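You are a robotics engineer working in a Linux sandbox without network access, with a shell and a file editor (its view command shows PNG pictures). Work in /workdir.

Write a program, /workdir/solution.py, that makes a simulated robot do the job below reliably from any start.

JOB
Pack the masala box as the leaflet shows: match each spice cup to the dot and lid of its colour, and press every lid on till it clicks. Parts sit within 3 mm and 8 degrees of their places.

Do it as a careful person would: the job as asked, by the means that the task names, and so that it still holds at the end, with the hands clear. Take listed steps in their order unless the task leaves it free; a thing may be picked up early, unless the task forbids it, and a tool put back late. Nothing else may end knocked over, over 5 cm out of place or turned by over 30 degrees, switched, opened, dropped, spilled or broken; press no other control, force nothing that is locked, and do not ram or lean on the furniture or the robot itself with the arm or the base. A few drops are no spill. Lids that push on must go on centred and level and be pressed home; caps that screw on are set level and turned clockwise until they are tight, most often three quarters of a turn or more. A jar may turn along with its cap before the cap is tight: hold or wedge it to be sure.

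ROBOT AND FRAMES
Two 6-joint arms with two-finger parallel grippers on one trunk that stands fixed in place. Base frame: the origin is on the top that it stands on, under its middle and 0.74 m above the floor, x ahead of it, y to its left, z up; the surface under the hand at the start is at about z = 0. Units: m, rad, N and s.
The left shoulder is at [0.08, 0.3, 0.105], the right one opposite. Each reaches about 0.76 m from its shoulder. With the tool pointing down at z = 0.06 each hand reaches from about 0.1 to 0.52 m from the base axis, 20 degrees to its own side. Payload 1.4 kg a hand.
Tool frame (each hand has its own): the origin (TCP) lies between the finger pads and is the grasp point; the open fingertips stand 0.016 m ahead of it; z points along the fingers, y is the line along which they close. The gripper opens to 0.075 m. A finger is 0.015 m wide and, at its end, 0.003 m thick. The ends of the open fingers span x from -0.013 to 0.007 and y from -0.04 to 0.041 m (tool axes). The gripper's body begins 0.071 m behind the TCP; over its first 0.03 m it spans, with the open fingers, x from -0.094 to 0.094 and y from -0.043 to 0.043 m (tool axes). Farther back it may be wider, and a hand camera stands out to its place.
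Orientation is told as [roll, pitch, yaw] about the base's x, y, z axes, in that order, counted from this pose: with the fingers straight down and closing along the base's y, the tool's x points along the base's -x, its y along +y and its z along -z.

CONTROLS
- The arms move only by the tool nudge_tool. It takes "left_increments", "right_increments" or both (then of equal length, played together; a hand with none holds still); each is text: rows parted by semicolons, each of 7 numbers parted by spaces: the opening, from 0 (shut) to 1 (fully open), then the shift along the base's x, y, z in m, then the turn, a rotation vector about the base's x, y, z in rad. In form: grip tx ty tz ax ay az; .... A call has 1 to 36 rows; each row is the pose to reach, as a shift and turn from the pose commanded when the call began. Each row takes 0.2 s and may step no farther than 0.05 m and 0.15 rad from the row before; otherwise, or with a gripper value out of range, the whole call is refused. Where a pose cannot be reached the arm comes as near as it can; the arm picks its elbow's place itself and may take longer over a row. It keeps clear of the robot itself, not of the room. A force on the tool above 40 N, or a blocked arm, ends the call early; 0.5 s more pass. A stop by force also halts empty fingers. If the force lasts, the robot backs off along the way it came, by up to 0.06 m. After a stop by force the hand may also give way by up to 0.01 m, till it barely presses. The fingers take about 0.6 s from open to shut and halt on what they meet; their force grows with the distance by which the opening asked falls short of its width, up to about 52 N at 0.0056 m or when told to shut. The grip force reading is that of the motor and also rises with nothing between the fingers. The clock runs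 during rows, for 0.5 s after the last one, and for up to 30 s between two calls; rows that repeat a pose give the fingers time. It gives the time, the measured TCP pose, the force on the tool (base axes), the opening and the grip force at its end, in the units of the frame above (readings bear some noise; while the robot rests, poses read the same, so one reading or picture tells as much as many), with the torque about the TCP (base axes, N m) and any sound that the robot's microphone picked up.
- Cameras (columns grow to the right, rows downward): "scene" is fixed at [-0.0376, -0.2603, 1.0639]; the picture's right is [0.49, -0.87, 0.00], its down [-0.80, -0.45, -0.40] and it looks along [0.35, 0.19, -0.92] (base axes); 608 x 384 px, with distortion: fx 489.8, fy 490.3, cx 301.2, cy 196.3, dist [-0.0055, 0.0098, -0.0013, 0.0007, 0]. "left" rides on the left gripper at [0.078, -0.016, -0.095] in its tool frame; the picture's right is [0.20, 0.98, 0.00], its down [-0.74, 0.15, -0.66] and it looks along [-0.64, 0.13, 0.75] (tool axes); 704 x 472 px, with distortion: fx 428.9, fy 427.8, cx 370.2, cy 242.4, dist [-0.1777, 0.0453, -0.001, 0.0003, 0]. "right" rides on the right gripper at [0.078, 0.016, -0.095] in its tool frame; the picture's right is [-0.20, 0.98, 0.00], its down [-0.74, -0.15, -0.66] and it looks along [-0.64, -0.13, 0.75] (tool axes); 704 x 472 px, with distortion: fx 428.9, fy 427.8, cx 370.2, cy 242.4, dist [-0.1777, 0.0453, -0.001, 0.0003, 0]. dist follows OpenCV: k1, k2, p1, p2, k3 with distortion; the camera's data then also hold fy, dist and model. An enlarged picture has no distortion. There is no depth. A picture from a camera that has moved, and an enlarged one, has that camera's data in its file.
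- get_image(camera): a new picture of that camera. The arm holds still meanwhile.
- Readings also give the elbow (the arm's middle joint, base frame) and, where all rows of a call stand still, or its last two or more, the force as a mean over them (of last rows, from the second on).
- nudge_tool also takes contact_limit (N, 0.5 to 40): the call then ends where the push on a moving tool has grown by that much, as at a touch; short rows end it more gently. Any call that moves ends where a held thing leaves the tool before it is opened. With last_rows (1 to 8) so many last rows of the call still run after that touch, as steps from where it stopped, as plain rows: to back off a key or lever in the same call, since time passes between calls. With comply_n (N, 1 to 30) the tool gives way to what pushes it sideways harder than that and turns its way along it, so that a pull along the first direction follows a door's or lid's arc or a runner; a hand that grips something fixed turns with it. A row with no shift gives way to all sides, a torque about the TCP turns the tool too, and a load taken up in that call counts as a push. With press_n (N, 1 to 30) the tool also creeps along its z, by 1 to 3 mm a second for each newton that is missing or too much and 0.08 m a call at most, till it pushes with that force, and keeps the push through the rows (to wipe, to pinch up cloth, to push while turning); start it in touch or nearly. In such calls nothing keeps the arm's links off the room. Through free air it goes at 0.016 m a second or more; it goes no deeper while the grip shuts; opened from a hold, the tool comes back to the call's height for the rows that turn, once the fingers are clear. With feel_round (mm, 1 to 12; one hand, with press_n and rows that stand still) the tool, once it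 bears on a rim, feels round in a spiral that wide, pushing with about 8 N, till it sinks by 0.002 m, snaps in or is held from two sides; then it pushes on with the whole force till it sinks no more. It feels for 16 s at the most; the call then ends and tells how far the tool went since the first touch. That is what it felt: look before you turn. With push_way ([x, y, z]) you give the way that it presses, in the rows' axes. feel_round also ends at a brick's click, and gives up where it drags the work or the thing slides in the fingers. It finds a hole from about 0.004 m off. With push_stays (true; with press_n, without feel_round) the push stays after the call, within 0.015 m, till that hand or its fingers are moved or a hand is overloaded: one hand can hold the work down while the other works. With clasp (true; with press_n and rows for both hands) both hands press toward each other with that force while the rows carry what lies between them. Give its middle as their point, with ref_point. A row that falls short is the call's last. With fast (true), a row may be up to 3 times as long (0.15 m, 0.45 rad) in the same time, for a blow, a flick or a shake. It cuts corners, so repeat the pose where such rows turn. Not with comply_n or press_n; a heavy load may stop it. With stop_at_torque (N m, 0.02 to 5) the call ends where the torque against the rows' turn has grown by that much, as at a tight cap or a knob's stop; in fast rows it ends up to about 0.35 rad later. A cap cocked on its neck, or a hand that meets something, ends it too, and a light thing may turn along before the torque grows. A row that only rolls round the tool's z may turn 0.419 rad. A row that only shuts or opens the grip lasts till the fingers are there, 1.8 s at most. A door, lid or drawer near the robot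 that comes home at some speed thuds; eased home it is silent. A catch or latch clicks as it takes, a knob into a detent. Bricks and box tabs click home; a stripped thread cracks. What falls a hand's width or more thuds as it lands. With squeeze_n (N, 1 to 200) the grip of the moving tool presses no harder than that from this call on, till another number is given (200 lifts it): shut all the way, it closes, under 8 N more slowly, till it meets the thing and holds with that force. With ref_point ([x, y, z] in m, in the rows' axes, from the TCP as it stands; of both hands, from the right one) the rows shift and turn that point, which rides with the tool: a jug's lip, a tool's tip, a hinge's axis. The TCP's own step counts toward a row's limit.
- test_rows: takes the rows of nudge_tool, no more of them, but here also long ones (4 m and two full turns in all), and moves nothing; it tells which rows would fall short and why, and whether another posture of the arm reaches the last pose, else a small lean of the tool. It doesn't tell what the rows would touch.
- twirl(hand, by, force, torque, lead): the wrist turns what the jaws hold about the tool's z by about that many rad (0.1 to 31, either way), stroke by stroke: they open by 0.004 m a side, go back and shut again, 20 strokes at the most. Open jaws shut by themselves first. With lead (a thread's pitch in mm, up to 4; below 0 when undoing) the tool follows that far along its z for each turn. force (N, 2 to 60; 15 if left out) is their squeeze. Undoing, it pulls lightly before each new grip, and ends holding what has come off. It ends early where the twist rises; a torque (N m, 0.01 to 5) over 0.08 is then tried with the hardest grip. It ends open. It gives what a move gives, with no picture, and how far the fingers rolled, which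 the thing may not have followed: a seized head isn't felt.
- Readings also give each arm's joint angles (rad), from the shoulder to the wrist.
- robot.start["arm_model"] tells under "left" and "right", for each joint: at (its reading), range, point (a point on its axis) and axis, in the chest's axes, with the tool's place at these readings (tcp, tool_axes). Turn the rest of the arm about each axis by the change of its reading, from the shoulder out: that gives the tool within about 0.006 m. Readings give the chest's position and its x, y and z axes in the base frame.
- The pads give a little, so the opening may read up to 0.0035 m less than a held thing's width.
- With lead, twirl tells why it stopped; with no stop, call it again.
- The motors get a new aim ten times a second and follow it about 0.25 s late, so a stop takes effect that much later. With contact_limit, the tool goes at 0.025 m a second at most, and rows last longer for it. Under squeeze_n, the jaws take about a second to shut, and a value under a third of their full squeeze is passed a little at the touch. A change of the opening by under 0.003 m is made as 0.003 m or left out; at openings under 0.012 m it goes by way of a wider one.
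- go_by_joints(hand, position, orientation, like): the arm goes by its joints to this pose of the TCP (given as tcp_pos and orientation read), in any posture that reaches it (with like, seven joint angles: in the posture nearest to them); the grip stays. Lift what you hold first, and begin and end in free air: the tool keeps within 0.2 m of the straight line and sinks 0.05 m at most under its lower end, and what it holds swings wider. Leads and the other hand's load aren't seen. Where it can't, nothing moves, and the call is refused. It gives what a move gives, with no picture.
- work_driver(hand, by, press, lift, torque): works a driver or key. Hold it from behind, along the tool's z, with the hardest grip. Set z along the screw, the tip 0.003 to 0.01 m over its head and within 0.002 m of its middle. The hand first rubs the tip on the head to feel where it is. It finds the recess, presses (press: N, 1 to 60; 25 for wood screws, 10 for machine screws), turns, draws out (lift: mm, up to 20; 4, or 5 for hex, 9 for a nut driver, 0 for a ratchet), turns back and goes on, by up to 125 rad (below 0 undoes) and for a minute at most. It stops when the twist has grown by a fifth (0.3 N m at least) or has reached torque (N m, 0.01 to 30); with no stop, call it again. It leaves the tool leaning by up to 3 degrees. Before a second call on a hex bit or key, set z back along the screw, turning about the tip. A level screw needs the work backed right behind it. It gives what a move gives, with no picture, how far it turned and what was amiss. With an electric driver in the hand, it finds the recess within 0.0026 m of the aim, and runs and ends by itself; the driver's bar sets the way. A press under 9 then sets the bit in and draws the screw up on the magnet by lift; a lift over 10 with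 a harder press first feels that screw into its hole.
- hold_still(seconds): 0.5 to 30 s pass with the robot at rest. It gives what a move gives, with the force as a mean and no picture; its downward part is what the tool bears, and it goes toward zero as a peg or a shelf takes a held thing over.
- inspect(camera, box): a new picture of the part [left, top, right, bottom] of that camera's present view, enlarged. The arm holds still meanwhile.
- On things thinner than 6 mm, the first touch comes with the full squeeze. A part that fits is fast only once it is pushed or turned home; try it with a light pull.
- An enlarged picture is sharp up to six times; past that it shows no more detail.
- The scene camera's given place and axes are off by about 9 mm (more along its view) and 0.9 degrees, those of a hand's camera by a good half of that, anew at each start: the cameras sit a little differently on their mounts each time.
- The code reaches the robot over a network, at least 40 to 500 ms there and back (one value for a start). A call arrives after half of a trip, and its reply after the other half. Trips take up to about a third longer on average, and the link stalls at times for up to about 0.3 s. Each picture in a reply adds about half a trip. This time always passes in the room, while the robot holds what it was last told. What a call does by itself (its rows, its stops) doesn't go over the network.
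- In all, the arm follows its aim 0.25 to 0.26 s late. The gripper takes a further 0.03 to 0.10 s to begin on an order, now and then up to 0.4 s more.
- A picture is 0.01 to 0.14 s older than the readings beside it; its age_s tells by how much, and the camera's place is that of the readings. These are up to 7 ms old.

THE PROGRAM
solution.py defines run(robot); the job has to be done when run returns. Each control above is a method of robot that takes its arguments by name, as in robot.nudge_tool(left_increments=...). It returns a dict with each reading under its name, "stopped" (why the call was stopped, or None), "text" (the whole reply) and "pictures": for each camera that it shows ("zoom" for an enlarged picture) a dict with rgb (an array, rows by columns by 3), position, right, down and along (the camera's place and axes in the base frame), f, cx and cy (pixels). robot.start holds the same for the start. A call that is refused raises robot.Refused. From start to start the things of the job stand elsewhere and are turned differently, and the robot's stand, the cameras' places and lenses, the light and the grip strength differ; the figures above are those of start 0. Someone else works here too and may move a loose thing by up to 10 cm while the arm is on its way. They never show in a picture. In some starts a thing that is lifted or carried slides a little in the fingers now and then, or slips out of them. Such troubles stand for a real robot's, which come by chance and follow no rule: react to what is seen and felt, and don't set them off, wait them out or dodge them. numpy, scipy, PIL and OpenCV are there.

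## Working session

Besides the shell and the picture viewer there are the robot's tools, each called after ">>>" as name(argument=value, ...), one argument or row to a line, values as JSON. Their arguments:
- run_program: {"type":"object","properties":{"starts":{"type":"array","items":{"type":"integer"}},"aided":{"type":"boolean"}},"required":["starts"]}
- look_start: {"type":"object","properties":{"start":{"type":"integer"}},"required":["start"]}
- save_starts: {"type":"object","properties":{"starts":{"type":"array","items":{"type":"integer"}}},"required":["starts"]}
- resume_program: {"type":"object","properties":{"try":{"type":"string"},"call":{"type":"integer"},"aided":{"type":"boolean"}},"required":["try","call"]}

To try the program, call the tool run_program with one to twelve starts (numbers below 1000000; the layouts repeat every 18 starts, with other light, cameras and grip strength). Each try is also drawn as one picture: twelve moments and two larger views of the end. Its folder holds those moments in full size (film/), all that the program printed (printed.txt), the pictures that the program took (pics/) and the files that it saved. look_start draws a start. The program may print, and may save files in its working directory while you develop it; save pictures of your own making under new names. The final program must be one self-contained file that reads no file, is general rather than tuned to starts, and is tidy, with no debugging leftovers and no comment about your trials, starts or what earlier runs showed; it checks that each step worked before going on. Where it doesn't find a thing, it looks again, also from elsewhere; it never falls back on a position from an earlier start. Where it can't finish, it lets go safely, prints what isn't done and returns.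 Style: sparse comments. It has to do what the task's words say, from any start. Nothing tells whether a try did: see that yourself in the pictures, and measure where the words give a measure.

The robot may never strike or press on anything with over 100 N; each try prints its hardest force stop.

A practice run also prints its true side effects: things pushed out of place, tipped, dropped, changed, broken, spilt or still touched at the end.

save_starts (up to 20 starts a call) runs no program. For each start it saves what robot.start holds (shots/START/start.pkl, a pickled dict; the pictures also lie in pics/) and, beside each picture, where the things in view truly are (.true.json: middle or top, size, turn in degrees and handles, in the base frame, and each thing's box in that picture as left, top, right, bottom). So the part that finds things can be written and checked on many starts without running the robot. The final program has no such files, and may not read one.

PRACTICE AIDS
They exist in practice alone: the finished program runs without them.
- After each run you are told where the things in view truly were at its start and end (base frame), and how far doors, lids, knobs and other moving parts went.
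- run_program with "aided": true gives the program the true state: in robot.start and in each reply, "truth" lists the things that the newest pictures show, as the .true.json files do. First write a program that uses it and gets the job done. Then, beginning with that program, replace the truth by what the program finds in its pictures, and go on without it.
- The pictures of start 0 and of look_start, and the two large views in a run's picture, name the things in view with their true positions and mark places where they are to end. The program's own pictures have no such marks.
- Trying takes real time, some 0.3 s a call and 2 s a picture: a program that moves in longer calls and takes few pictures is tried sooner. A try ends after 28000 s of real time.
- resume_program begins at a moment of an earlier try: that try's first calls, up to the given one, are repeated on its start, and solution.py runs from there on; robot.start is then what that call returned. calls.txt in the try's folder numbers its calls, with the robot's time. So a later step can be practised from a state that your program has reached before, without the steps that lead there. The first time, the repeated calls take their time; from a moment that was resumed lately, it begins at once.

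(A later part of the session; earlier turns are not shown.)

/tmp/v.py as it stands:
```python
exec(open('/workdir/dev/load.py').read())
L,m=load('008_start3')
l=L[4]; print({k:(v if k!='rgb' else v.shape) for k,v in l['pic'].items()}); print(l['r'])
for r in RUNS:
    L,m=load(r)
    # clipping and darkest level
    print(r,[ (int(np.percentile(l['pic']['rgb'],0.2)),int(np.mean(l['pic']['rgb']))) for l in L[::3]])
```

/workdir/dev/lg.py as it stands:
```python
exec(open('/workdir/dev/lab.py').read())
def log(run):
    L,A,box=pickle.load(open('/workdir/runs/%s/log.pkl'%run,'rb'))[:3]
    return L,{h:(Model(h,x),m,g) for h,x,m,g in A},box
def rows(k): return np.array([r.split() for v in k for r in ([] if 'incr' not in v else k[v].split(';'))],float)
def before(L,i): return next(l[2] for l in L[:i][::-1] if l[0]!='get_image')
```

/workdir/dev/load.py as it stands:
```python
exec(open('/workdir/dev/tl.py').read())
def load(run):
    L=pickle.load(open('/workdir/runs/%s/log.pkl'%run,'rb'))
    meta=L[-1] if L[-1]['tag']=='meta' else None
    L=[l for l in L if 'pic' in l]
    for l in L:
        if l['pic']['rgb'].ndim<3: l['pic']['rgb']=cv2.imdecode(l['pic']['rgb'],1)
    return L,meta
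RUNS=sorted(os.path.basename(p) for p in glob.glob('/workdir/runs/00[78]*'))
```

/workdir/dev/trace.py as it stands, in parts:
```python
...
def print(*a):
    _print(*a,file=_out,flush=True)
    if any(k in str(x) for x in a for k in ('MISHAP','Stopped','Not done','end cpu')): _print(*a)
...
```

>>> run_program(
  starts=[415,424,425,426,427,428,429,430,431,432,433,434],
)

```text
start 415: the program ran to its end; ended at 664 s after 450 calls; force stops 0; side effects: none; picture: runs/038_start415/film.png
truly, at the start (base frame, m): turmeric cup middle [0.495, 0.0, 0.03], turned -90.0 degrees; chilli cup middle [0.4, 0.221, 0.03], turned 170.0 degrees; fennel cup middle [0.495, 0.09, 0.03], turned -90.0 degrees; salt cup middle [0.42, 0.007, 0.03], turned 30.0 degrees; mustard cup middle [0.539, 0.228, 0.03], turned 103.0 degrees; cumin cup middle [0.305, 0.0, 0.03], turned -90.0 degrees; coriander cup middle [0.405, 0.138, 0.03], turned 67.0 degrees; spice spoon middle [0.271, -0.53, 0.059], turned -90.0 degrees; spice cup lid middle [0.215, 0.001, 0.024], turned 61.0 degrees; spice cup lid middle [0.29, 0.09, 0.025], turned -90.0 degrees; spice cup lid middle [0.243, -0.346, 0.025], turned 180.0 degrees; spice cup lid middle [0.267, -0.465, 0.025], turned -90.0 degrees; spice cup lid middle [0.265, -0.26, 0.025], turned -90.0 degrees; spice cup lid middle [0.277, -0.114, 0.025], turned 31.0 degrees; masala box lid middle [0.428, -0.45, 0.042], turned -90.0 degrees; masala box middle [0.43, -0.184, 0.032], turned -90.0 degrees
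truly, at the end (base frame, m): turmeric cup middle [0.431, -0.169, 0.034], turned -105.0 degrees; chilli cup middle [0.432, -0.232, 0.034], turned 116.0 degrees; fennel cup middle [0.485, -0.2, 0.034], turned -138.0 degrees; salt cup middle [0.486, -0.138, 0.034], turned 31.0 degrees; mustard cup middle [0.432, -0.107, 0.034], turned 35.0 degrees; spice spoon middle [0.431, -0.291, 0.063], turned -90.0 degrees; spice cup lid middle [0.485, -0.2, 0.058], turned -143.0 degrees; spice cup lid middle [0.486, -0.138, 0.058], turned -73.0 degrees; spice cup lid middle [0.432, -0.107, 0.058], turned -74.0 degrees; spice cup lid middle [0.377, -0.2, 0.058], turned 9.0 degrees; masala box lid middle [0.431, -0.17, 0.073], turned -47.0 degrees; spice parts board middle [0.38, -0.17, 0.017], turned -90.0 degrees; masala box middle [0.431, -0.184, 0.032], turned -90.0 degrees
 664.4 end cpu 95 pics 101 calls 433 packed 16

start 424: the program ran to its end; ended at 656 s after 481 calls; force stops 0; side effects: none; picture: runs/038_start424/film.png
truly, at the start (base frame, m): turmeric cup middle [0.505, 0.017, 0.03], turned 8.0 degrees; chilli cup middle [0.206, 0.113, 0.026], turned -101.0 degrees; fennel cup middle [0.479, 0.122, 0.03], turned 81.0 degrees; salt cup middle [0.4, 0.0, 0.03], turned -90.0 degrees; mustard cup middle [0.514, 0.209, 0.03], turned 149.0 degrees; cumin cup middle [0.236, 0.008, 0.03], turned -42.0 degrees; coriander cup middle [0.377, 0.171, 0.03], turned 35.0 degrees; spice cup lid middle [0.265, -0.17, 0.025], turned -90.0 degrees; spice cup lid middle [0.37, 0.073, 0.025], turned 9.0 degrees; spice cup lid middle [0.258, -0.368, 0.025], turned 0.0 degrees; spice cup lid middle [0.276, -0.456, 0.025], turned -46.0 degrees; spice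 cup lid middle [0.265, -0.26, 0.025], turned -90.0 degrees; spice cup lid middle [0.245, 0.243, 0.021], turned 98.0 degrees; spice cup lid middle [0.325, -0.017, 0.025], turned 98.0 degrees; masala box lid middle [0.451, -0.535, 0.041], turned 175.0 degrees; masala box middle [0.43, -0.184, 0.032], turned -90.0 degrees
truly, at the end (base frame, m): turmeric cup middle [0.432, -0.171, 0.034], turned -8.0 degrees; chilli cup middle [0.432, -0.233, 0.034], turned -81.0 degrees; fennel cup middle [0.486, -0.202, 0.034], turned -17.0 degrees; salt cup middle [0.486, -0.138, 0.034], turned -92.0 degrees; mustard cup middle [0.432, -0.107, 0.034], turned 83.0 degrees; cumin cup middle [0.377, -0.14, 0.034], turned -106.0 degrees; coriander cup middle [0.377, -0.202, 0.034], turned 1.0 degrees; spice spoon middle [0.431, -0.291, 0.063], turned -89.0 degrees; spice cup lid middle [0.432, -0.171, 0.058], turned -101.0 degrees; spice cup lid middle [0.432, -0.233, 0.058], turned -30.0 degrees; spice cup lid middle [0.486, -0.202, 0.058], turned 32.0 degrees; spice cup lid middle [0.486, -0.138, 0.058], turned -4.0 degrees; spice cup lid middle [0.432, -0.107, 0.058], turned -75.0 degrees; spice cup lid middle [0.377, -0.14, 0.058], turned 91.0 degrees; spice cup lid middle [0.377, -0.202, 0.058], turned 71.0 degrees; masala box lid middle [0.431, -0.17, 0.073], turned -135.0 degrees
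 427.7 #291 MISHAP ('lid', 'green') the box is not where it was
 656.0 end cpu 101 pics 113 calls 462 packed 16

start 425: the program ran to its end; ended at 656 s after 503 calls; force stops 0; side effects: none; picture: runs/038_start425/film.png
truly, at the start (base frame, m): turmeric cup middle [0.495, 0.0, 0.03], turned -90.0 degrees; chilli cup middle [0.397, 0.227, 0.03], turned 17.0 degrees; fennel cup middle [0.484, 0.094, 0.03], turned -180.0 degrees; salt cup middle [0.4, 0.0, 0.03], turned -90.0 degrees; mustard cup middle [0.521, 0.19, 0.03], turned -159.0 degrees; cumin cup middle [0.305, 0.0, 0.03], turned -90.0 degrees; coriander cup middle [0.403, 0.076, 0.03], turned -97.0 degrees; spice spoon middle [0.271, -0.53, 0.059], turned -90.0 degrees; spice cup lid middle [0.259, -0.13, 0.025], turned 52.0 degrees; spice cup lid middle [0.29, 0.122, 0.025], turned -118.0 degrees; spice cup lid middle [0.32, -0.352, 0.025], turned 178.0 degrees; spice cup lid middle [0.214, -0.482, 0.023], turned -81.0 degrees; spice cup lid middle [0.229, -0.31, 0.025], turned 90.0 degrees; spice cup lid middle [0.224, 0.224, 0.021], turned 48.0 degrees; spice cup lid middle [0.209, -0.017, 0.022], turned 115.0 degrees; masala box lid middle [0.45, -0.548, 0.041], turned -158.0 degrees
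truly, at the end (base frame, m): turmeric cup middle [0.431, -0.169, 0.034], turned -107.0 degrees; chilli cup middle [0.432, -0.232, 0.034], turned -31.0 degrees; mustard cup middle [0.432, -0.106, 0.034], turned 136.0 degrees; cumin cup middle [0.377, -0.137, 0.034], turned -146.0 degrees; coriander cup middle [0.377, -0.201, 0.034], turned -138.0 degrees; spice spoon middle [0.431, -0.291, 0.063], turned -90.0 degrees; spice cup lid middle [0.431, -0.169, 0.058], turned 29.0 degrees; spice cup lid middle [0.432, -0.232, 0.058], turned -169.0 degrees; spice cup lid middle [0.486, -0.2, 0.058], turned -158.0 degrees; spice cup lid middle [0.486, -0.138, 0.058], turned -26.0 degrees; spice cup lid middle [0.432, -0.106, 0.058], turned 151.0 degrees; spice cup lid middle [0.377, -0.137, 0.058], turned 39.0 degrees; spice cup lid middle [0.377, -0.201, 0.058], turned 73.0 degrees; masala box lid middle [0.431, -0.17, 0.073], turned -107.0 degrees; spice parts board middle [0.38, -0.17, 0.017], turned -90.0 degrees; masala box middle [0.431, -0.184, 0.032], turned -90.0 degrees
 656.2 end cpu 88 pics 110 calls 485 packed 16

start 426: the program ran to its end; ended at 777 s after 467 calls; force stops 0; side effects: none; picture: runs/038_start426/film.png
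truly, at the start (base frame, m): turmeric cup middle [0.495, 0.0, 0.03], turned -90.0 degrees; chilli cup middle [0.422, 0.171, 0.03], turned 161.0 degrees; fennel cup middle [0.505, 0.123, 0.03], turned -10.0 degrees; salt cup middle [0.405, -0.013, 0.03], turned -141.0 degrees; mustard cup middle [0.516, 0.246, 0.025], turned 116.0 degrees; cumin cup middle [0.305, 0.0, 0.03], turned -90.0 degrees; coriander cup middle [0.425, 0.094, 0.03], turned 91.0 degrees; spice cup lid middle [0.235, -0.18, 0.025], turned 1.0 degrees; spice cup lid middle [0.229, 0.105, 0.025], turned 101.0 degrees; spice cup lid middle [0.265, -0.35, 0.025], turned -90.0 degrees; spice cup lid middle [0.249, -0.435, 0.025], turned 114.0 degrees; spice cup lid middle [0.221, -0.27, 0.025], turned 115.0 degrees; spice cup lid middle [0.289, 0.224, 0.025], turned -167.0 degrees; spice cup lid middle [0.208, -0.098, 0.022], turned -103.0 degrees; masala box lid middle [0.427, -0.531, 0.042], turned 80.0 degrees; masala box middle [0.43, -0.184, 0.032], turned -90.0 degrees
truly, at the end (base frame, m): turmeric cup middle [0.432, -0.171, 0.034], turned -104.0 degrees; chilli cup middle [0.432, -0.234, 0.034], turned -162.0 degrees; fennel cup middle [0.487, -0.202, 0.034], turned -98.0 degrees; salt cup middle [0.487, -0.139, 0.034], turned -140.0 degrees; mustard cup middle [0.432, -0.108, 0.034], turned 71.0 degrees; cumin cup middle [0.377, -0.14, 0.034], turned -145.0 degrees; coriander cup middle [0.377, -0.203, 0.034], turned 74.0 degrees; spice spoon middle [0.433, -0.291, 0.063], turned -89.0 degrees; spice cup lid middle [0.432, -0.171, 0.058], turned -15.0 degrees; spice cup lid middle [0.432, -0.234, 0.058], turned 44.0 degrees; spice cup lid middle [0.487, -0.202, 0.058], turned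 -62.0 degrees; spice cup lid middle [0.487, -0.139, 0.058], turned 164.0 degrees; spice cup lid middle [0.432, -0.108, 0.058], turned 165.0 degrees; spice cup lid middle [0.377, -0.14, 0.058], turned 148.0 degrees; spice cup lid middle [0.377, -0.203, 0.058], turned -126.0 degrees; masala box lid middle [0.431, -0.17, 0.073], turned 133.0 degrees
 777.2 end cpu 98 pics 104 calls 450 packed 16

start 427: the program ran to its end; ended at 716 s after 477 calls; force stops 0; side effects: none; picture: runs/038_start427/film.png
truly, at the start (base frame, m): turmeric cup middle [0.495, 0.0, 0.03], turned -90.0 degrees; chilli cup middle [0.364, 0.169, 0.03], turned 25.0 degrees; fennel cup middle [0.495, 0.09, 0.03], turned -90.0 degrees; salt cup middle [0.414, -0.02, 0.03], turned -139.0 degrees; mustard cup middle [0.449, 0.177, 0.03], turned -75.0 degrees; cumin cup middle [0.235, 0.016, 0.03], turned 11.0 degrees; coriander cup middle [0.235, 0.145, 0.03], turned 32.0 degrees; spice spoon middle [0.271, -0.53, 0.059], turned -90.0 degrees; spice cup lid middle [0.265, -0.17, 0.025], turned -90.0 degrees; spice cup lid middle [0.535, 0.234, 0.02], turned -112.0 degrees; spice cup lid middle [0.265, -0.35, 0.025], turned -90.0 degrees; spice cup lid middle [0.307, -0.43, 0.025], turned 172.0 degrees; spice cup lid middle [0.287, -0.265, 0.025], turned 91.0 degrees; spice cup lid middle [0.236, 0.242, 0.02], turned -100.0 degrees; masala box lid middle [0.468, -0.523, 0.041], turned -95.0 degrees; masala box middle [0.43, -0.184, 0.032], turned -90.0 degrees
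truly, at the end (base frame, m): turmeric cup middle [0.432, -0.171, 0.034], turned -105.0 degrees; chilli cup middle [0.433, -0.234, 0.034], turned 60.0 degrees; fennel cup middle [0.486, -0.202, 0.034], turned -177.0 degrees; salt cup middle [0.487, -0.14, 0.034], turned -133.0 degrees; mustard cup middle [0.431, -0.108, 0.034], turned -135.0 degrees; cumin cup middle [0.378, -0.14, 0.034], turned -53.0 degrees; coriander cup middle [0.378, -0.203, 0.034], turned -8.0 degrees; spice spoon middle [0.434, -0.292, 0.063], turned -88.0 degrees; spice cup lid middle [0.432, -0.171, 0.058], turned -102.0 degrees; spice cup lid middle [0.433, -0.234, 0.058], turned 167.0 degrees; spice cup lid middle [0.486, -0.202, 0.058], turned -62.0 degrees; spice cup lid middle [0.487, -0.14, 0.058], turned -138.0 degrees; spice cup lid middle [0.431, -0.108, 0.058], turned 108.0 degrees; spice cup lid middle [0.378, -0.14, 0.058], turned -106.0 degrees; spice cup lid middle [0.378, -0.203, 0.058], turned -57.0 degrees; masala box lid middle [0.431, -0.171, 0.073], turned -48.0 degrees
 325.8 #197 MISHAP ('cup', 'orange') the hand does not get there
 716.4 end cpu 98 pics 105 calls 458 packed 16

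start 428: the program ran to its end; ended at 692 s after 479 calls; force stops 0; side effects: none; picture: runs/038_start428/film.png
truly, at the start (base frame, m): turmeric cup middle [0.495, 0.1, 0.03], turned -90.0 degrees; chilli cup middle [0.343, 0.27, 0.03], turned 80.0 degrees; fennel cup middle [0.521, 0.226, 0.03], turned -4.0 degrees; salt cup middle [0.4, 0.1, 0.03], turned -90.0 degrees; mustard cup middle [0.502, 0.345, 0.026], turned 44.0 degrees; cumin cup middle [0.326, 0.173, 0.03], turned -111.0 degrees; coriander cup middle [0.4, 0.19, 0.03], turned -90.0 degrees; spice spoon middle [0.271, -0.43, 0.059], turned -90.0 degrees; spice cup lid middle [0.237, -0.072, 0.025], turned -163.0 degrees; spice cup lid middle [0.237, 0.184, 0.025], turned -85.0 degrees; spice cup lid middle [0.265, -0.25, 0.025], turned -90.0 degrees; spice cup lid middle [0.224, -0.345, 0.025], turned 52.0 degrees; spice cup lid middle [0.247, -0.164, 0.025], turned 13.0 degrees; spice cup lid middle [0.207, 0.321, 0.02], turned 100.0 degrees; spice cup lid middle [0.321, 0.083, 0.025], turned -104.0 degrees; masala box lid middle [0.449, -0.456, 0.04], turned -168.0 degrees
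truly, at the end (base frame, m): turmeric cup middle [0.432, -0.069, 0.034], turned -111.0 degrees; chilli cup middle [0.432, -0.133, 0.034], turned 36.0 degrees; fennel cup middle [0.486, -0.101, 0.034], turned -132.0 degrees; salt cup middle [0.487, -0.038, 0.034], turned -89.0 degrees; mustard cup middle [0.432, -0.007, 0.034], turned -45.0 degrees; cumin cup middle [0.377, -0.037, 0.034], turned -94.0 degrees; coriander cup middle [0.376, -0.1, 0.034], turned -177.0 degrees; spice spoon middle [0.431, -0.191, 0.063], turned -89.0 degrees; spice cup lid middle [0.432, -0.069, 0.058], turned 177.0 degrees; spice cup lid middle [0.432, -0.133, 0.058], turned -146.0 degrees; spice cup lid middle [0.486, -0.101, 0.058], turned -81.0 degrees; spice cup lid middle [0.487, -0.038, 0.058], turned 128.0 degrees; spice cup lid middle [0.432, -0.007, 0.058], turned 41.0 degrees; spice cup lid middle [0.377, -0.037, 0.058], turned -118.0 degrees; spice cup lid middle [0.376, -0.1, 0.058], turned -131.0 degrees; masala box lid middle [0.432, -0.07, 0.073], turned -106.0 degrees
 402.6 #263 MISHAP ('lid', 'red') it slipped out of the fingers
 691.9 end cpu 94 pics 107 calls 460 packed 16

start 429: the program ran to its end; ended at 712 s after 503 calls; force stops 0; side effects: none; picture: runs/038_start429/film.png
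truly, at the start (base frame, m): turmeric cup middle [0.482, 0.011, 0.03], turned 138.0 degrees; chilli cup middle [0.332, 0.015, 0.03], turned -93.0 degrees; fennel cup middle [0.475, 0.156, 0.03], turned 154.0 degrees; salt cup middle [0.4, 0.0, 0.03], turned -90.0 degrees; mustard cup middle [0.21, 0.123, 0.027], turned 5.0 degrees; cumin cup middle [0.257, -0.003, 0.03], turned -80.0 degrees; coriander cup middle [0.4, 0.09, 0.03], turned -90.0 degrees; spice cup lid middle [0.265, -0.17, 0.025], turned -90.0 degrees; spice cup lid middle [0.309, 0.111, 0.025], turned 131.0 degrees; spice cup lid middle [0.367, -0.357, 0.025], turned -73.0 degrees; spice cup lid middle [0.227, -0.464, 0.025], turned -29.0 degrees; spice cup lid middle [0.265, -0.26, 0.025], turned -90.0 degrees; spice cup lid middle [0.244, 0.238, 0.022], turned -158.0 degrees; spice cup lid middle [0.25, -0.09, 0.025], turned 111.0 degrees; masala box lid middle [0.432, -0.538, 0.042], turned -5.0 degrees; masala box middle [0.43, -0.184, 0.032], turned -90.0 degrees
truly, at the end (base frame, m): turmeric cup middle [0.432, -0.17, 0.034], turned 123.0 degrees; chilli cup middle [0.431, -0.232, 0.034], turned -41.0 degrees; salt cup middle [0.486, -0.139, 0.034], turned -80.0 degrees; mustard cup middle [0.432, -0.106, 0.034], turned 84.0 degrees; cumin cup middle [0.377, -0.139, 0.034], turned -142.0 degrees; coriander cup middle [0.377, -0.202, 0.034], turned -111.0 degrees; spice spoon middle [0.43, -0.289, 0.063], turned -88.0 degrees; spice cup lid middle [0.432, -0.17, 0.058], turned -102.0 degrees; spice cup lid middle [0.431, -0.232, 0.058], turned 83.0 degrees; spice cup lid middle [0.486, -0.202, 0.058], turned -50.0 degrees; spice cup lid middle [0.486, -0.139, 0.058], turned -15.0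 degrees; spice cup lid middle [0.432, -0.106, 0.058], turned -74.0 degrees; spice cup lid middle [0.377, -0.139, 0.058], turned -174.0 degrees; spice cup lid middle [0.377, -0.202, 0.058], turned 82.0 degrees; masala box lid middle [0.431, -0.17, 0.073], turned 47.0 degrees; spice parts board middle [0.38, -0.17, 0.017], turned -90.0 degrees
 711.4 end cpu 109 pics 112 calls 485 packed 16

start 430: the program ran to its end; ended at 705 s after 464 calls; force stops 0; side effects: none; picture: runs/038_start430/film.png
truly, at the start (base frame, m): turmeric cup middle [0.495, 0.1, 0.03], turned -90.0 degrees; chilli cup middle [0.41, 0.302, 0.03], turned 26.0 degrees; fennel cup middle [0.549, 0.2, 0.027], turned 63.0 degrees; salt cup middle [0.417, 0.097, 0.03], turned -179.0 degrees; mustard cup middle [0.535, 0.323, 0.03], turned -80.0 degrees; cumin cup middle [0.305, 0.1, 0.03], turned -90.0 degrees; coriander cup middle [0.413, 0.201, 0.03], turned 43.0 degrees; spice cup lid middle [0.246, -0.143, 0.025], turned 114.0 degrees; spice cup lid middle [0.21, 0.158, 0.022], turned 77.0 degrees; spice cup lid middle [0.214, -0.238, 0.024], turned -98.0 degrees; spice cup lid middle [0.303, -0.27, 0.025], turned 163.0 degrees; spice cup lid middle [0.215, -0.457, 0.021], turned -160.0 degrees; spice cup lid middle [0.287, 0.264, 0.025], turned -178.0 degrees; spice cup lid middle [0.229, 0.043, 0.025], turned 168.0 degrees; masala box lid middle [0.464, -0.417, 0.041], turned 177.0 degrees; masala box middle [0.43, -0.084, 0.032], turned -90.0 degrees
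truly, at the end (base frame, m): turmeric cup middle [0.432, -0.07, 0.034], turned -112.0 degrees; chilli cup middle [0.432, -0.133, 0.034], turned -34.0 degrees; fennel cup middle [0.485, -0.103, 0.034], turned -91.0 degrees; salt cup middle [0.486, -0.039, 0.034], turned -173.0 degrees; mustard cup middle [0.431, -0.006, 0.034], turned -152.0 degrees; cumin cup middle [0.378, -0.038, 0.034], turned -58.0 degrees; coriander cup middle [0.377, -0.101, 0.034], turned -42.0 degrees; spice spoon middle [0.431, -0.191, 0.063], turned -89.0 degrees; spice cup lid middle [0.432, -0.07, 0.058], turned 105.0 degrees; spice cup lid middle [0.432, -0.133, 0.058], turned 64.0 degrees; spice cup lid middle [0.485, -0.103, 0.058], turned 46.0 degrees; spice cup lid middle [0.486, -0.039, 0.058], turned -171.0 degrees; spice cup lid middle [0.431, -0.006, 0.058], turned -84.0 degrees; spice cup lid middle [0.378, -0.038, 0.058], turned 144.0 degrees; spice cup lid middle [0.377, -0.101, 0.058], turned 137.0 degrees; masala box lid middle [0.431, -0.07, 0.073], turned -135.0 degrees
 704.7 end cpu 91 pics 104 calls 447 packed 16

start 431: the program ran to its end; ended at 647 s after 435 calls; force stops 0; side effects: none; picture: runs/038_start431/film.png
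truly, at the start (base frame, m): turmeric cup middle [0.495, 0.1, 0.03], turned -90.0 degrees; chilli cup middle [0.37, 0.315, 0.03], turned -77.0 degrees; fennel cup middle [0.503, 0.201, 0.03], turned 110.0 degrees; salt cup middle [0.412, 0.121, 0.03], turned -173.0 degrees; mustard cup middle [0.419, 0.221, 0.03], turned -82.0 degrees; cumin cup middle [0.305, 0.1, 0.03], turned -90.0 degrees; coriander cup middle [0.328, 0.188, 0.03], turned 7.0 degrees; spice spoon middle [0.271, -0.43, 0.059], turned -90.0 degrees; spice cup lid middle [0.208, 0.003, 0.022], turned 85.0 degrees; spice cup lid middle [0.221, 0.189, 0.025], turned -108.0 degrees; spice cup lid middle [0.395, -0.265, 0.025], turned -162.0 degrees; spice cup lid middle [0.265, -0.34, 0.025], turned -90.0 degrees; spice cup lid middle [0.287, -0.256, 0.025], turned 157.0 degrees; spice cup lid middle [0.284, 0.32, 0.025], turned -82.0 degrees; spice cup lid middle [0.269, -0.159, 0.025], turned 53.0 degrees; masala box lid middle [0.448, -0.438, 0.041], turned -5.0 degrees
truly, at the end (base frame, m): turmeric cup middle [0.432, -0.07, 0.034], turned -110.0 degrees; chilli cup middle [0.432, -0.133, 0.034], turned -149.0 degrees; fennel cup middle [0.486, -0.102, 0.034], turned -24.0 degrees; salt cup middle [0.487, -0.038, 0.034], turned -171.0 degrees; mustard cup middle [0.432, -0.007, 0.034], turned -141.0 degrees; cumin cup middle [0.378, -0.038, 0.034], turned -59.0 degrees; coriander cup middle [0.377, -0.101, 0.034], turned -24.0 degrees; spice spoon middle [0.431, -0.191, 0.063], turned -90.0 degrees; spice cup lid middle [0.432, -0.07, 0.058], turned 52.0 degrees; spice cup lid middle [0.432, -0.133, 0.058], turned -155.0 degrees; spice cup lid middle [0.486, -0.102, 0.058], turned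 -140.0 degrees; spice cup lid middle [0.487, -0.038, 0.058], turned -27.0 degrees; spice cup lid middle [0.432, -0.007, 0.058], turned -176.0 degrees; spice cup lid middle [0.378, -0.038, 0.058], turned -137.0 degrees; spice cup lid middle [0.377, -0.101, 0.058], turned 49.0 degrees; masala box lid middle [0.431, -0.07, 0.073], turned 48.0 degrees
 647.2 end cpu 88 pics 99 calls 418 packed 16

start 432: the program ran to its end; ended at 1412 s after 763 calls; force stops 0; side effects: none; picture: runs/038_start432/film.png
truly, at the start (base frame, m): turmeric cup middle [0.495, 0.119, 0.03], turned -111.0 degrees; chilli cup middle [0.354, 0.342, 0.026], turned 5.0 degrees; fennel cup middle [0.303, 0.238, 0.03], turned 50.0 degrees; salt cup middle [0.402, 0.075, 0.03], turned 14.0 degrees; mustard cup middle [0.534, 0.294, 0.03], turned -78.0 degrees; cumin cup middle [0.486, 0.22, 0.03], turned 98.0 degrees; coriander cup middle [0.205, 0.335, 0.025], turned 128.0 degrees; spice spoon middle [0.271, -0.43, 0.059], turned -90.0 degrees; spice cup lid middle [0.265, -0.07, 0.025], turned -90.0 degrees; spice cup lid middle [0.223, 0.141, 0.025], turned -78.0 degrees; spice cup lid middle [0.26, -0.21, 0.025], turned -131.0 degrees; spice cup lid middle [0.214, -0.405, 0.024], turned -172.0 degrees; spice cup lid middle [0.32, 0.093, 0.025], turned -172.0 degrees; spice cup lid middle [0.214, 0.237, 0.024], turned 101.0 degrees; spice cup lid middle [0.265, 0.018, 0.025], turned -90.0 degrees; masala box lid middle [0.428, -0.35, 0.042], turned -90.0 degrees
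truly, at the end (base frame, m): turmeric cup middle [0.431, -0.069, 0.034], turned -134.0 degrees; chilli cup middle [0.431, -0.134, 0.034], turned -99.0 degrees; fennel cup middle [0.486, -0.102, 0.034], turned -91.0 degrees; salt cup middle [0.486, -0.038, 0.034], turned 39.0 degrees; mustard cup middle [0.43, -0.008, 0.034], turned -158.0 degrees; cumin cup middle [0.375, -0.039, 0.034], turned 103.0 degrees; coriander cup middle [0.376, -0.101, 0.034], turned -44.0 degrees; spice spoon middle [0.271, -0.43, 0.059], turned -90.0 degrees; spice cup lid middle [0.431, -0.069, 0.058], turned -108.0 degrees; spice cup lid middle [0.431, -0.134, 0.058], turned -124.0 degrees; spice cup lid middle [0.486, -0.102, 0.058], turned -128.0 degrees; spice cup lid middle [0.486, -0.038, 0.058], turned -24.0 degrees; spice cup lid middle [0.43, -0.008, 0.058], turned -173.0 degrees; spice cup lid middle [0.375, -0.039, 0.058], turned 157.0 degrees; spice cup lid middle [0.376, -0.101, 0.058], turned -113.0 degrees; masala box lid middle [0.428, -0.35, 0.042], turned -90.0 degrees
 346.3 #166 MISHAP ('cup', 'white') it is not where it was
 356.2 #172 MISHAP ('cup', 'white') it is not where it was
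 367.9 #177 MISHAP ('cup', 'white') it is not where it was
 392.9 #188 MISHAP ('cup', 'white') the grasp missed
 407.1 #196 MISHAP ('cup', 'white') it is not where it was
 433.2 #207 MISHAP ('cup', 'white') it is not where it was
 444.3 #212 MISHAP ('cup', 'white') it is not where it was
 477.3 #226 MISHAP ('cup', 'white') it is not where it was
 503.8 #236 MISHAP ('cup', 'white') it is not where it was
 534.9 #250 MISHAP ('cup', 'white') it is not where it was
 700.0 #352 MISHAP ('cup', 'white') it is not where it was
 732.8 #366 MISHAP ('cup', 'white') it is not where it was
 757.2 #376 MISHAP ('cup', 'white') it is not where it was
 772.0 #383 MISHAP ('cup', 'white') it is not where it was
 783.3 #388 MISHAP ('cup', 'white') it is not where it was
 799.0 #395 MISHAP ('cup', 'white') it is not where it was
 956.3 #503 MISHAP ('lid', 'white') the robot is in its own way
1041.9 #547 MISHAP ('lid', 'black') it is not where it was
1064.6 #557 MISHAP ('lid', 'black') it is not where it was
Not done: the glass lid, the spoon. Stopped because of the glass lid: it is nowhere to be seen.
1412.3 end cpu 252 pics 214 calls 745 packed 14

start 433: the program ran to its end; ended at 803 s after 480 calls; force stops 0; side effects: none; picture: runs/038_start433/film.png
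truly, at the start (base frame, m): chilli cup middle [0.4, 0.221, 0.03], turned 170.0 degrees; fennel cup middle [0.495, 0.09, 0.03], turned -90.0 degrees; mustard cup middle [0.539, 0.228, 0.03], turned 103.0 degrees; cumin cup middle [0.305, 0.0, 0.03], turned -90.0 degrees; coriander cup middle [0.405, 0.138, 0.03], turned 67.0 degrees; spice spoon middle [0.271, -0.53, 0.059], turned -90.0 degrees; spice cup lid middle [0.215, 0.001, 0.024], turned 61.0 degrees; spice cup lid middle [0.29, 0.09, 0.025], turned -90.0 degrees; spice cup lid middle [0.243, -0.346, 0.025], turned 180.0 degrees; spice cup lid middle [0.267, -0.465, 0.025], turned -90.0 degrees; spice cup lid middle [0.265, -0.26, 0.025], turned -90.0 degrees; spice cup lid middle [0.244, 0.185, 0.025], turned 57.0 degrees; masala box lid middle [0.428, -0.45, 0.042], turned -90.0 degrees; masala box middle [0.43, -0.184, 0.032], turned -90.0 degrees; spice parts board middle [0.38, -0.17, 0.017], turned -90.0 degrees; masala leaflet middle [0.644, -0.17, 0.133], turned -90.0 degrees
truly, at the end (base frame, m): turmeric cup middle [0.431, -0.168, 0.034], turned -105.0 degrees; chilli cup middle [0.432, -0.232, 0.034], turned 112.0 degrees; fennel cup middle [0.486, -0.2, 0.034], turned 134.0 degrees; salt cup middle [0.487, -0.138, 0.034], turned 31.0 degrees; mustard cup middle [0.432, -0.106, 0.034], turned 34.0 degrees; spice spoon middle [0.433, -0.292, 0.063], turned -89.0 degrees; spice cup lid middle [0.431, -0.168, 0.058], turned 13.0 degrees; spice cup lid middle [0.432, -0.232, 0.058], turned -137.0 degrees; spice cup lid middle [0.486, -0.2, 0.058], turned -143.0 degrees; spice cup lid middle [0.487, -0.138, 0.058], turned -72.0 degrees; spice cup lid middle [0.432, -0.106, 0.058], turned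 -74.0 degrees; spice cup lid middle [0.378, -0.138, 0.058], turned 21.0 degrees; spice cup lid middle [0.377, -0.201, 0.058], turned 10.0 degrees; masala box lid middle [0.431, -0.169, 0.073], turned -49.0 degrees; spice parts board middle [0.38, -0.17, 0.017], turned -90.0 degrees; masala box middle [0.431, -0.184, 0.032], turned -90.0 degrees
 802.9 end cpu 94 pics 110 calls 462 packed 16

start 434: the program ran to its end; ended at 891 s after 538 calls; force stops 0; side effects: none; picture: runs/038_start434/film.png
truly, at the start (base frame, m): turmeric cup middle [0.45, 0.129, 0.03], turned 11.0 degrees; chilli cup middle [0.341, 0.393, 0.026], turned -153.0 degrees; fennel cup middle [0.433, 0.219, 0.03], turned 79.0 degrees; salt cup middle [0.363, 0.138, 0.03], turned 89.0 degrees; mustard cup middle [0.472, 0.302, 0.03], turned -134.0 degrees; cumin cup middle [0.16, 0.241, 0.027], turned 4.0 degrees; coriander cup middle [0.252, 0.258, 0.03], turned 169.0 degrees; spice cup lid middle [0.186, -0.013, 0.025], turned -11.0 degrees; spice cup lid middle [0.172, 0.161, 0.025], turned 176.0 degrees; spice cup lid middle [0.157, -0.21, 0.021], turned -143.0 degrees; spice cup lid middle [0.19, -0.312, 0.025], turned -2.0 degrees; spice cup lid middle [0.215, -0.11, 0.025], turned -90.0 degrees; spice cup lid middle [0.187, 0.366, 0.024], turned -42.0 degrees; spice cup lid middle [0.215, 0.068, 0.025], turned -90.0 degrees; masala box lid middle [0.378, -0.3, 0.042], turned -90.0 degrees; masala box middle [0.38, -0.034, 0.032], turned -90.0 degrees
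truly, at the end (base frame, m): turmeric cup middle [0.381, -0.022, 0.034], turned -34.0 degrees; chilli cup middle [0.382, -0.083, 0.034], turned 170.0 degrees; fennel cup middle [0.436, -0.053, 0.034], turned 79.0 degrees; salt cup middle [0.435, 0.01, 0.034], turned 110.0 degrees; mustard cup middle [0.381, 0.043, 0.034], turned 157.0 degrees; cumin cup middle [0.328, 0.011, 0.034], turned 3.0 degrees; coriander cup middle [0.327, -0.052, 0.034], turned -172.0 degrees; spice spoon middle [0.383, -0.142, 0.063], turned -90.0 degrees; spice cup lid middle [0.381, -0.022, 0.058], turned 12.0 degrees; spice cup lid middle [0.382, -0.083, 0.058], turned 135.0 degrees; spice cup lid middle [0.436, -0.053, 0.058], turned -5.0 degrees; spice cup lid middle [0.435, 0.01, 0.058], turned 68.0 degrees; spice cup lid middle [0.381, 0.043, 0.058], turned -61.0 degrees; spice cup lid middle [0.328, 0.011, 0.058], turned -76.0 degrees; spice cup lid middle [0.327, -0.052, 0.058], turned -88.0 degrees; masala box lid middle [0.381, -0.021, 0.073], turned -50.0 degrees
 293.0 #134 MISHAP ('cup', 'green') there is no free way
 293.0 #134 MISHAP ('cup', 'green') there is no free way
 293.0 #134 MISHAP ('cup', 'green') there is no free way
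 293.0 #134 MISHAP ('cup', 'green') there is no free way
 293.0 #134 MISHAP ('cup', 'green') there is no free way
 293.0 #134 MISHAP ('cup', 'green') there is no free way
 293.0 #134 MISHAP ('cup', 'green') there is no free way
 293.0 #134 MISHAP ('cup', 'green') there is no free way
 293.0 #134 MISHAP ('cup', 'green') there is no free way
 293.0 #134 MISHAP ('cup', 'green') there is no free way
 293.0 #134 MISHAP ('cup', 'white') there is no free way
 293.0 #134 MISHAP ('cup', 'white') there is no free way
 293.0 #134 MISHAP ('cup', 'white') there is no free way
 293.0 #134 MISHAP ('cup', 'white') there is no free way
 293.0 #134 MISHAP ('cup', 'white') there is no free way
 293.0 #134 MISHAP ('cup', 'white') there is no free way
 293.0 #134 MISHAP ('cup', 'white') there is no free way
 293.0 #134 MISHAP ('cup', 'white') there is no free way
 293.0 #134 MISHAP ('cup', 'white') there is no free way
 293.0 #134 MISHAP ('cup', 'white') there is no free way
 643.9 #348 MISHAP ('lid', 'white') the robot is in its own way
 891.4 end cpu 190 pics 123 calls 519 packed 16
```

```bash
cd /workdir; cat dev/rp.py tmp/v.py; head -12 runs/038_start432/trace.txt | cut -c1-200; grep -n "white\|cover" runs/038_start432/trace.txt | cut -c1-170 | head -90; ls runs/038_start432/pics | head
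```

```text
exec(open('/workdir/dev/lg.py').read())
from PIL import Image
np.set_printoptions(precision=2,suppress=True,linewidth=170)
def picfile(run,i):
    # i: 1-based number in the trace log
    L=log(run)[0]; n=sum(l[0]=='get_image' for l in L[:i])
    fs=sorted(f for f in glob.glob('/workdir/runs/%s/pics/*.png'%run) if not os.path.basename(f).startswith('000'))
    return fs[n-1]
def view_of(run,i):
    L,A,box=log(run); c,hand,pic=L[i-1][:3]; assert c=='get_image',c
    pic=dict(pic,rgb=np.array(Image.open(picfile(run,i)).convert('RGB')))
    class Lk: reply=before(L,i)
    arm=Arm(Lk,hand); arm.model,arm.mount,arm.grey=A[hand]
    v=arm.develop(Photo(pic,arm.joints,arm.width))
    return arm,v,box
def draw(view,shape,T,others=NOTHING,im=None,k=2,col=None):
    im=cv2.resize(view.rgb,None,fx=k,fy=k,interpolation=cv2.INTER_CUBIC) if im is None else im
    o=outline(view,shape,T,others)
    if len(o.pts)==0: return im
    gap,w=find_edges(view,o.px,o.normal,1.2,o.colour); sup=w*np.exp(-(gap/(1.5/o.trust**.25))**2)
    for p,s in zip(o.px,sup): cv2.circle(im,tuple(((p+.5)*k-.5).round().astype(int)),1,col or ((0,255,0) if s>.4 else (255,0,255)),-1)
    return im
def ff(f): return 'q%.2f s%.2f p%.2f'%(f.quality,f.seen,f.proof)
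import sys,glob,cv2,numpy as np
run=sys.argv[1]; a,b=int(sys.argv[2]),int(sys.argv[3]); cols=int(sys.argv[4]) if len(sys.argv)>4 else 4
fs=[f for f in sorted(glob.glob('runs/%s/pics/*.png'%run)) if a<=int(f.split('/')[-1][:3])<=b]
ims=[]
w=1600//cols; h=w*472//704
for f in fs:
    im=cv2.resize(cv2.imread(f),(w,h),interpolation=cv2.INTER_AREA); cv2.putText(im,f.split('/')[-1][:-4],(4,16),0,.55,(0,255,255),2); ims.append(im)
while len(ims)%cols: ims.append(0*ims[0])
cv2.imwrite('tmp/sheet.png',np.vstack([np.hstack(ims[i:i+cols]) for i in range(0,len(ims),cols)]))
  10.9 calibrate 3 [419.8 -70.2  12. ] -0.1 3
  25.2 calibrate 6 [425. -72.  12.] -0.0 6
  53.4 calibrate 6 [424.9 -72.   12. ] -0.0 6
  53.4 calibrate 6 [424.9 -72.   12. ] -0.0 6
  89.3 #34 observe ('cover', None) None
  97.0 #37 observe ('cover', None) None
 106.0 #40 observe ('cover', None) None
 112.9 #43 observe ('cover', None) None
 124.8 #47 observe ('cover', None) None
 139.6 #51 observe ('cover', None) None
 148.2 #54 observe ('cover', None) None
 156.4 #57 observe ('cover', None) None
5:  89.3 #34 observe ('cover', None) None
6:  97.0 #37 observe ('cover', None) None
7: 106.0 #40 observe ('cover', None) None
8: 112.9 #43 observe ('cover', None) None
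9: 124.8 #47 observe ('cover', None) None
10: 139.6 #51 observe ('cover', None) None
11: 148.2 #54 observe ('cover', None) None
12: 156.4 #57 observe ('cover', None) None
13: 164.1 #60 observe ('cover', None) None
14: 168.9 #62 observe ('cover', None) None
15: 174.8 #65 observe ('cover', None) None
16: 179.4 #67 observe ('cover', None) None
17: 186.3 #70 observe ('cover', None) None
18: 198.4 #74 observe ('cover', None) None
19: 206.5 #76 observe ('cover', None) None
20: 215.4 #79 observe ('cover', None) None
21: 215.4 surveyed; missing [('cover', None), ('spoon', None)] cpu 87
73: 343.1 PLAN ('cup', 'white') [394.1  72.8  11.9] t2 1.0 right [20.  0. 58.] None
74: 346.3 #166 observe ('cup', 'white') None
75: 346.3 #166 MISHAP ('cup', 'white') it is not where it was
77: 350.4 PLAN ('cup', 'white') [ 570.9 -585.4   11.5] t28 5.5 right [ 64.   0. -61.] [ 456.  -273.3   12. ]
78: 356.2 #172 observe ('cup', 'white') None
79: 356.2 #172 MISHAP ('cup', 'white') it is not where it was
81: 363.5 PLAN ('cup', 'white') [ 150.3 -564.5   11.8] t23 0.8 right [ 20.   0. -71.] None
82: 367.9 #177 observe ('cup', 'white') None
83: 367.9 #177 MISHAP ('cup', 'white') it is not where it was
85: 375.3 PLAN ('cup', 'white') [ 568.9 -572.9   10.5] t26 5.5 right [ 52.   0. -38.] [ 456.  -273.3   12. ]
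86: 381.0 #183 observe ('cup', 'white') ('q0.66 s0.87 p0.47', [546.5, -589.8, 12.2], 32)
87: 381.0 PLAN ('cup', 'white') [ 546.5 -589.8   12.2] t32 5.5 right [ 64.   0. -61.] [ 456.  -273.3   12. ]
88: 385.0 #185 observe ('cup', 'white') ('q0.59 s1.00 p0.38', [542.6, -582.6, 10.9], 29)
91: 392.9 #188 MISHAP ('cup', 'white') the grasp missed
93: 401.3 PLAN ('cup', 'white') [ 542.6 -582.6   10.9] t29 5.8 right [ 52.   0. -41.] [ 456.  -273.3   12. ]
94: 407.1 #196 observe ('cup', 'white') None
95: 407.1 #196 MISHAP ('cup', 'white') it is not where it was
97: 419.2 #201 observe ('cup', 'white') None
98: 422.9 #203 observe ('cup', 'white') None
99: 427.9 #205 observe ('cup', 'white') ('q0.53 s1.00 p0.28', [510.4, -564.0, 13.0], 24)
100: 427.9 PLAN ('cup', 'white') [ 510.4 -564.    13. ] t24 4.6 right [ 42.   0. -30.] [ 456.  -273.3   12. ]
101: 433.2 #207 observe ('cup', 'white') None
102: 433.2 #207 MISHAP ('cup', 'white') it is not where it was
104: 440.0 PLAN ('cup', 'white') [ 340.9 -565.9   13.1] t24 1.0 right [ 20.   0. -42.] None
105: 444.3 #212 observe ('cup', 'white') None
106: 444.3 #212 MISHAP ('cup', 'white') it is not where it was
108: 453.6 #217 observe ('cup', 'white') None
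109: 457.9 #219 observe ('cup', 'white') None
110: 466.3 #222 observe ('cup', 'white') ('q0.64 s1.00 p0.70', [395.8, 74.8, 11.7], 1)
111: 466.3 PLAN ('cup', 'white') [395.8  74.8  11.7] t1 1.3 right [26.  0. 88.] None
112: 477.3 #226 observe ('cup', 'white') None
113: 477.3 #226 MISHAP ('cup', 'white') it is not where it was
115: 490.7 #232 observe ('cup', 'white') ('q0.56 s0.45 p0.22', [396.3, 76.2, 12.5], 1)
116: 490.7 PLAN ('cup', 'white') [396.3  76.2  12.5] t1 1.3 right [20.  0.  8.] None
117: 503.8 #236 observe ('cup', 'white') None
118: 503.8 #236 MISHAP ('cup', 'white') it is not where it was
120: 510.2 #241 observe ('cup', 'white') None
121: 515.2 #243 observe ('cup', 'white') None
122: 522.5 #246 observe ('cup', 'white') ('q0.46 s1.00 p0.36', [395.9, 72.1, 10.1], 3)
123: 522.5 PLAN ('cup', 'white') [395.9  72.1  10.1] t3 3.1 right [ 32.   0. -12.] None
124: 534.9 #250 observe ('cup', 'white') None
125: 534.9 #250 MISHAP ('cup', 'white') it is not where it was
177: 669.7 #340 observe ('cup', 'white') None
178: 673.4 #342 observe ('cup', 'white') None
179: 679.9 #344 observe ('cup', 'white') None
180: 689.5 #348 observe ('cup', 'white') ('q0.62 s1.00 p0.64', [395.9, 73.3, 10.8], 1)
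181: 689.5 PLAN ('cup', 'white') [395.9  73.3  10.8] t1 3.0 right [20.  0. 58.] None
182: 700.0 #352 observe ('cup', 'white') None
183: 700.0 #352 MISHAP ('cup', 'white') it is not where it was
185: 708.0 #357 observe ('cup', 'white') None
186: 713.6 #359 observe ('cup', 'white') None
187: 722.7 #362 observe ('cup', 'white') ('q0.75 s0.55 p0.38', [394.7, 73.4, 13.7], 3)
188: 722.7 PLAN ('cup', 'white') [394.7  73.4  13.7] t3 3.6 right [26.  0. 88.] None
189: 732.8 #366 observe ('cup', 'white') None
190: 732.8 #366 MISHAP ('cup', 'white') it is not where it was
192: 745.7 #372 observe ('cup', 'white') ('q0.54 s1.00 p0.54', [396.1, 73.7, 10.2], 2)
193: 745.7 PLAN ('cup', 'white') [396.1  73.7  10.2] t2 3.6 right [26.  0.  8.] None
194: 757.2 #376 observe ('cup', 'white') None
195: 757.2 #376 MISHAP ('cup', 'white') it is not where it was
197: 766.4 #381 observe ('cup', 'white') ('q0.59 s1.00 p0.39', [532.8, -566.2, 13.4], 24)
198: 766.4 PLAN ('cup', 'white') [ 532.8 -566.2   13.4] t24 6.8 right [ 42.   0. -29.] [ 456.  -273.3   12. ]
199: 772.0 #383 observe ('cup', 'white') None
200: 772.0 #383 MISHAP ('cup', 'white') it is not where it was
202: 778.9 PLAN ('cup', 'white') [ 216.8 -568.5   13. ] t24 3.0 right [ 20.   0. -60.] None
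203: 783.3 #388 observe ('cup', 'white') None
204: 783.3 #388 MISHAP ('cup', 'white') it is not where it was
206: 793.9 #393 observe ('cup', 'white') ('q0.64 s0.58 p0.25', [469.9, -420.6, 13.1], 26)
207: 793.9 PLAN ('cup', 'white') [ 469.9 -420.6   13.1] t26 3.7 right [ 32.   0. -19.] None
208: 799.0 #395 observe ('cup', 'white') None
209: 799.0 #395 MISHAP ('cup', 'white') it is not where it was
211: 811.1 #401 observe ('cup', 'white') ('q0.76 s0.83 p0.69', [396.8, 72.1, 11.4], 0)
212: 811.1 PLAN ('cup', 'white') [396.8  72.1  11.4] t0 3.7 left [ 32.   0. -34.] None
213: 817.5 #403 observe ('cup', 'white') ('q0.65 s1.00 p0.72', [394.3, 72.1, 10.5], 0)
000_left.json
000_left.png
000_right.json
000_right.png
000_scene.json
000_scene.png
004_left.json
004_left.png
006_left.json
006_left.png
```

View /workdir/runs/038_start432/film.png

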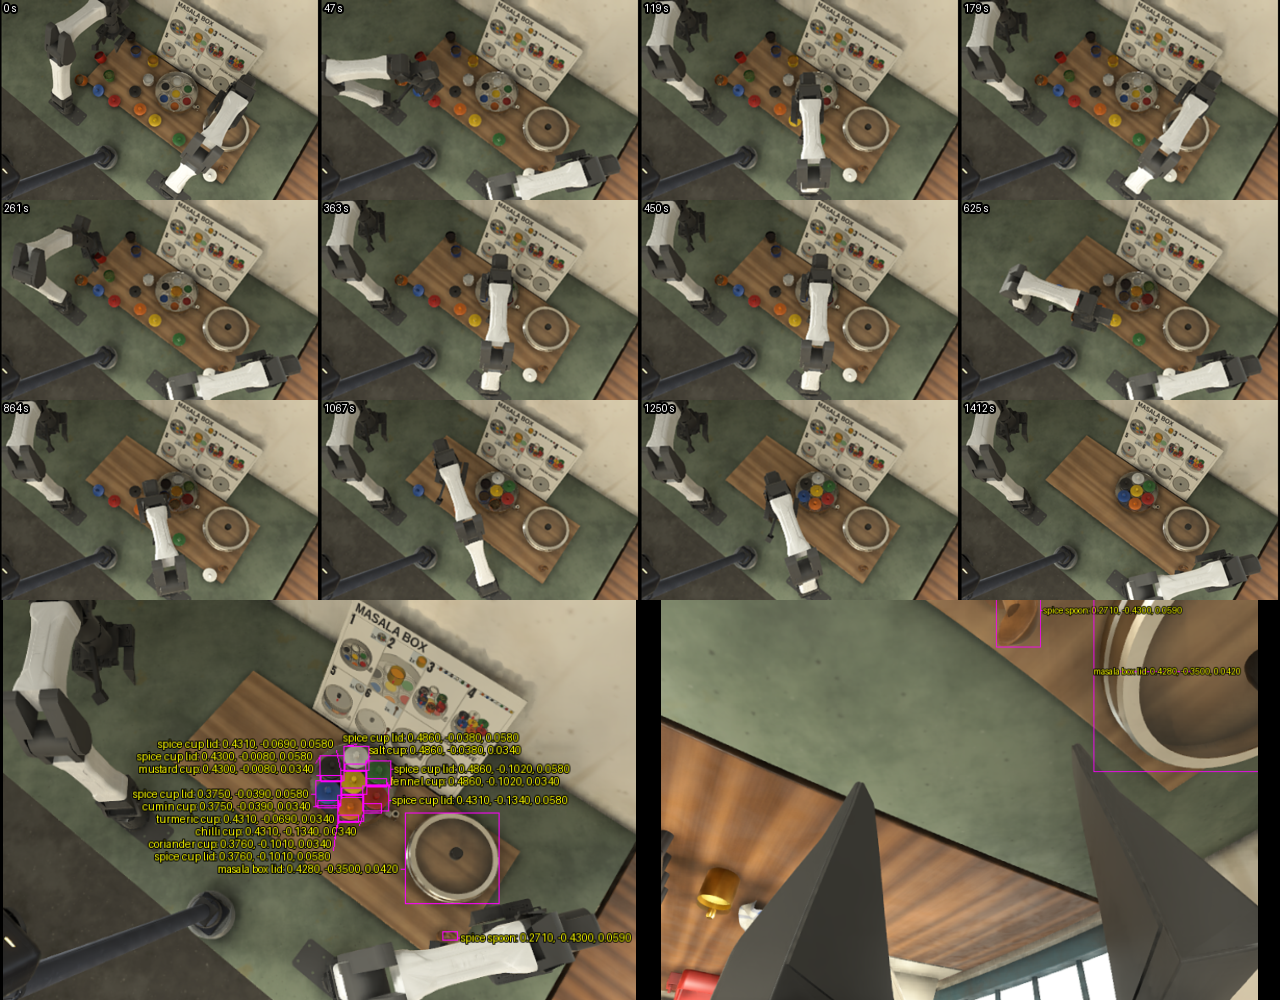

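```bash
cd /workdir && cat dev/lg.py; python - <<'EOF'
exec(open('/workdir/dev/rp.py').read())
L,A,box=log('038_start432')
for h in A: print(h,A[h][2])
print([ (i+1,l[1]) for i,l in enumerate(L[:85]) if l[0]=='get_image'])
EOF
python tmp/v.py 038_start432 0 40 4
```

```text
exec(open('/workdir/dev/lab.py').read())
def log(run):
    L,A,box=pickle.load(open('/workdir/runs/%s/log.pkl'%run,'rb'))[:3]
    return L,{h:(Model(h,x),m,g) for h,x,m,g in A},box
def rows(k): return np.array([r.split() for v in k for r in ([] if 'incr' not in v else k[v].split(';'))],float)
def before(L,i): return next(l[2] for l in L[:i][::-1] if l[0]!='get_image')
left [0.11 0.18]
right [-0.05 -0.  ]
[(3, 'left'), (5, 'left'), (7, 'left'), (10, 'right'), (12, 'right'), (14, 'right'), (16, 'right'), (18, 'right'), (20, 'right'), (22, 'right'), (25, 'left'), (27, 'left'), (29, 'left'), (31, 'left'), (34, 'right'), (37, 'left'), (40, 'right'), (43, 'right'), (47, 'right'), (51, 'right'), (54, 'left'), (57, 'right'), (60, 'left'), (62, 'left'), (65, 'right'), (67, 'right'), (70, 'left'), (74, 'right'), (76, 'right'), (79, 'left'), (81, 'left')]
```

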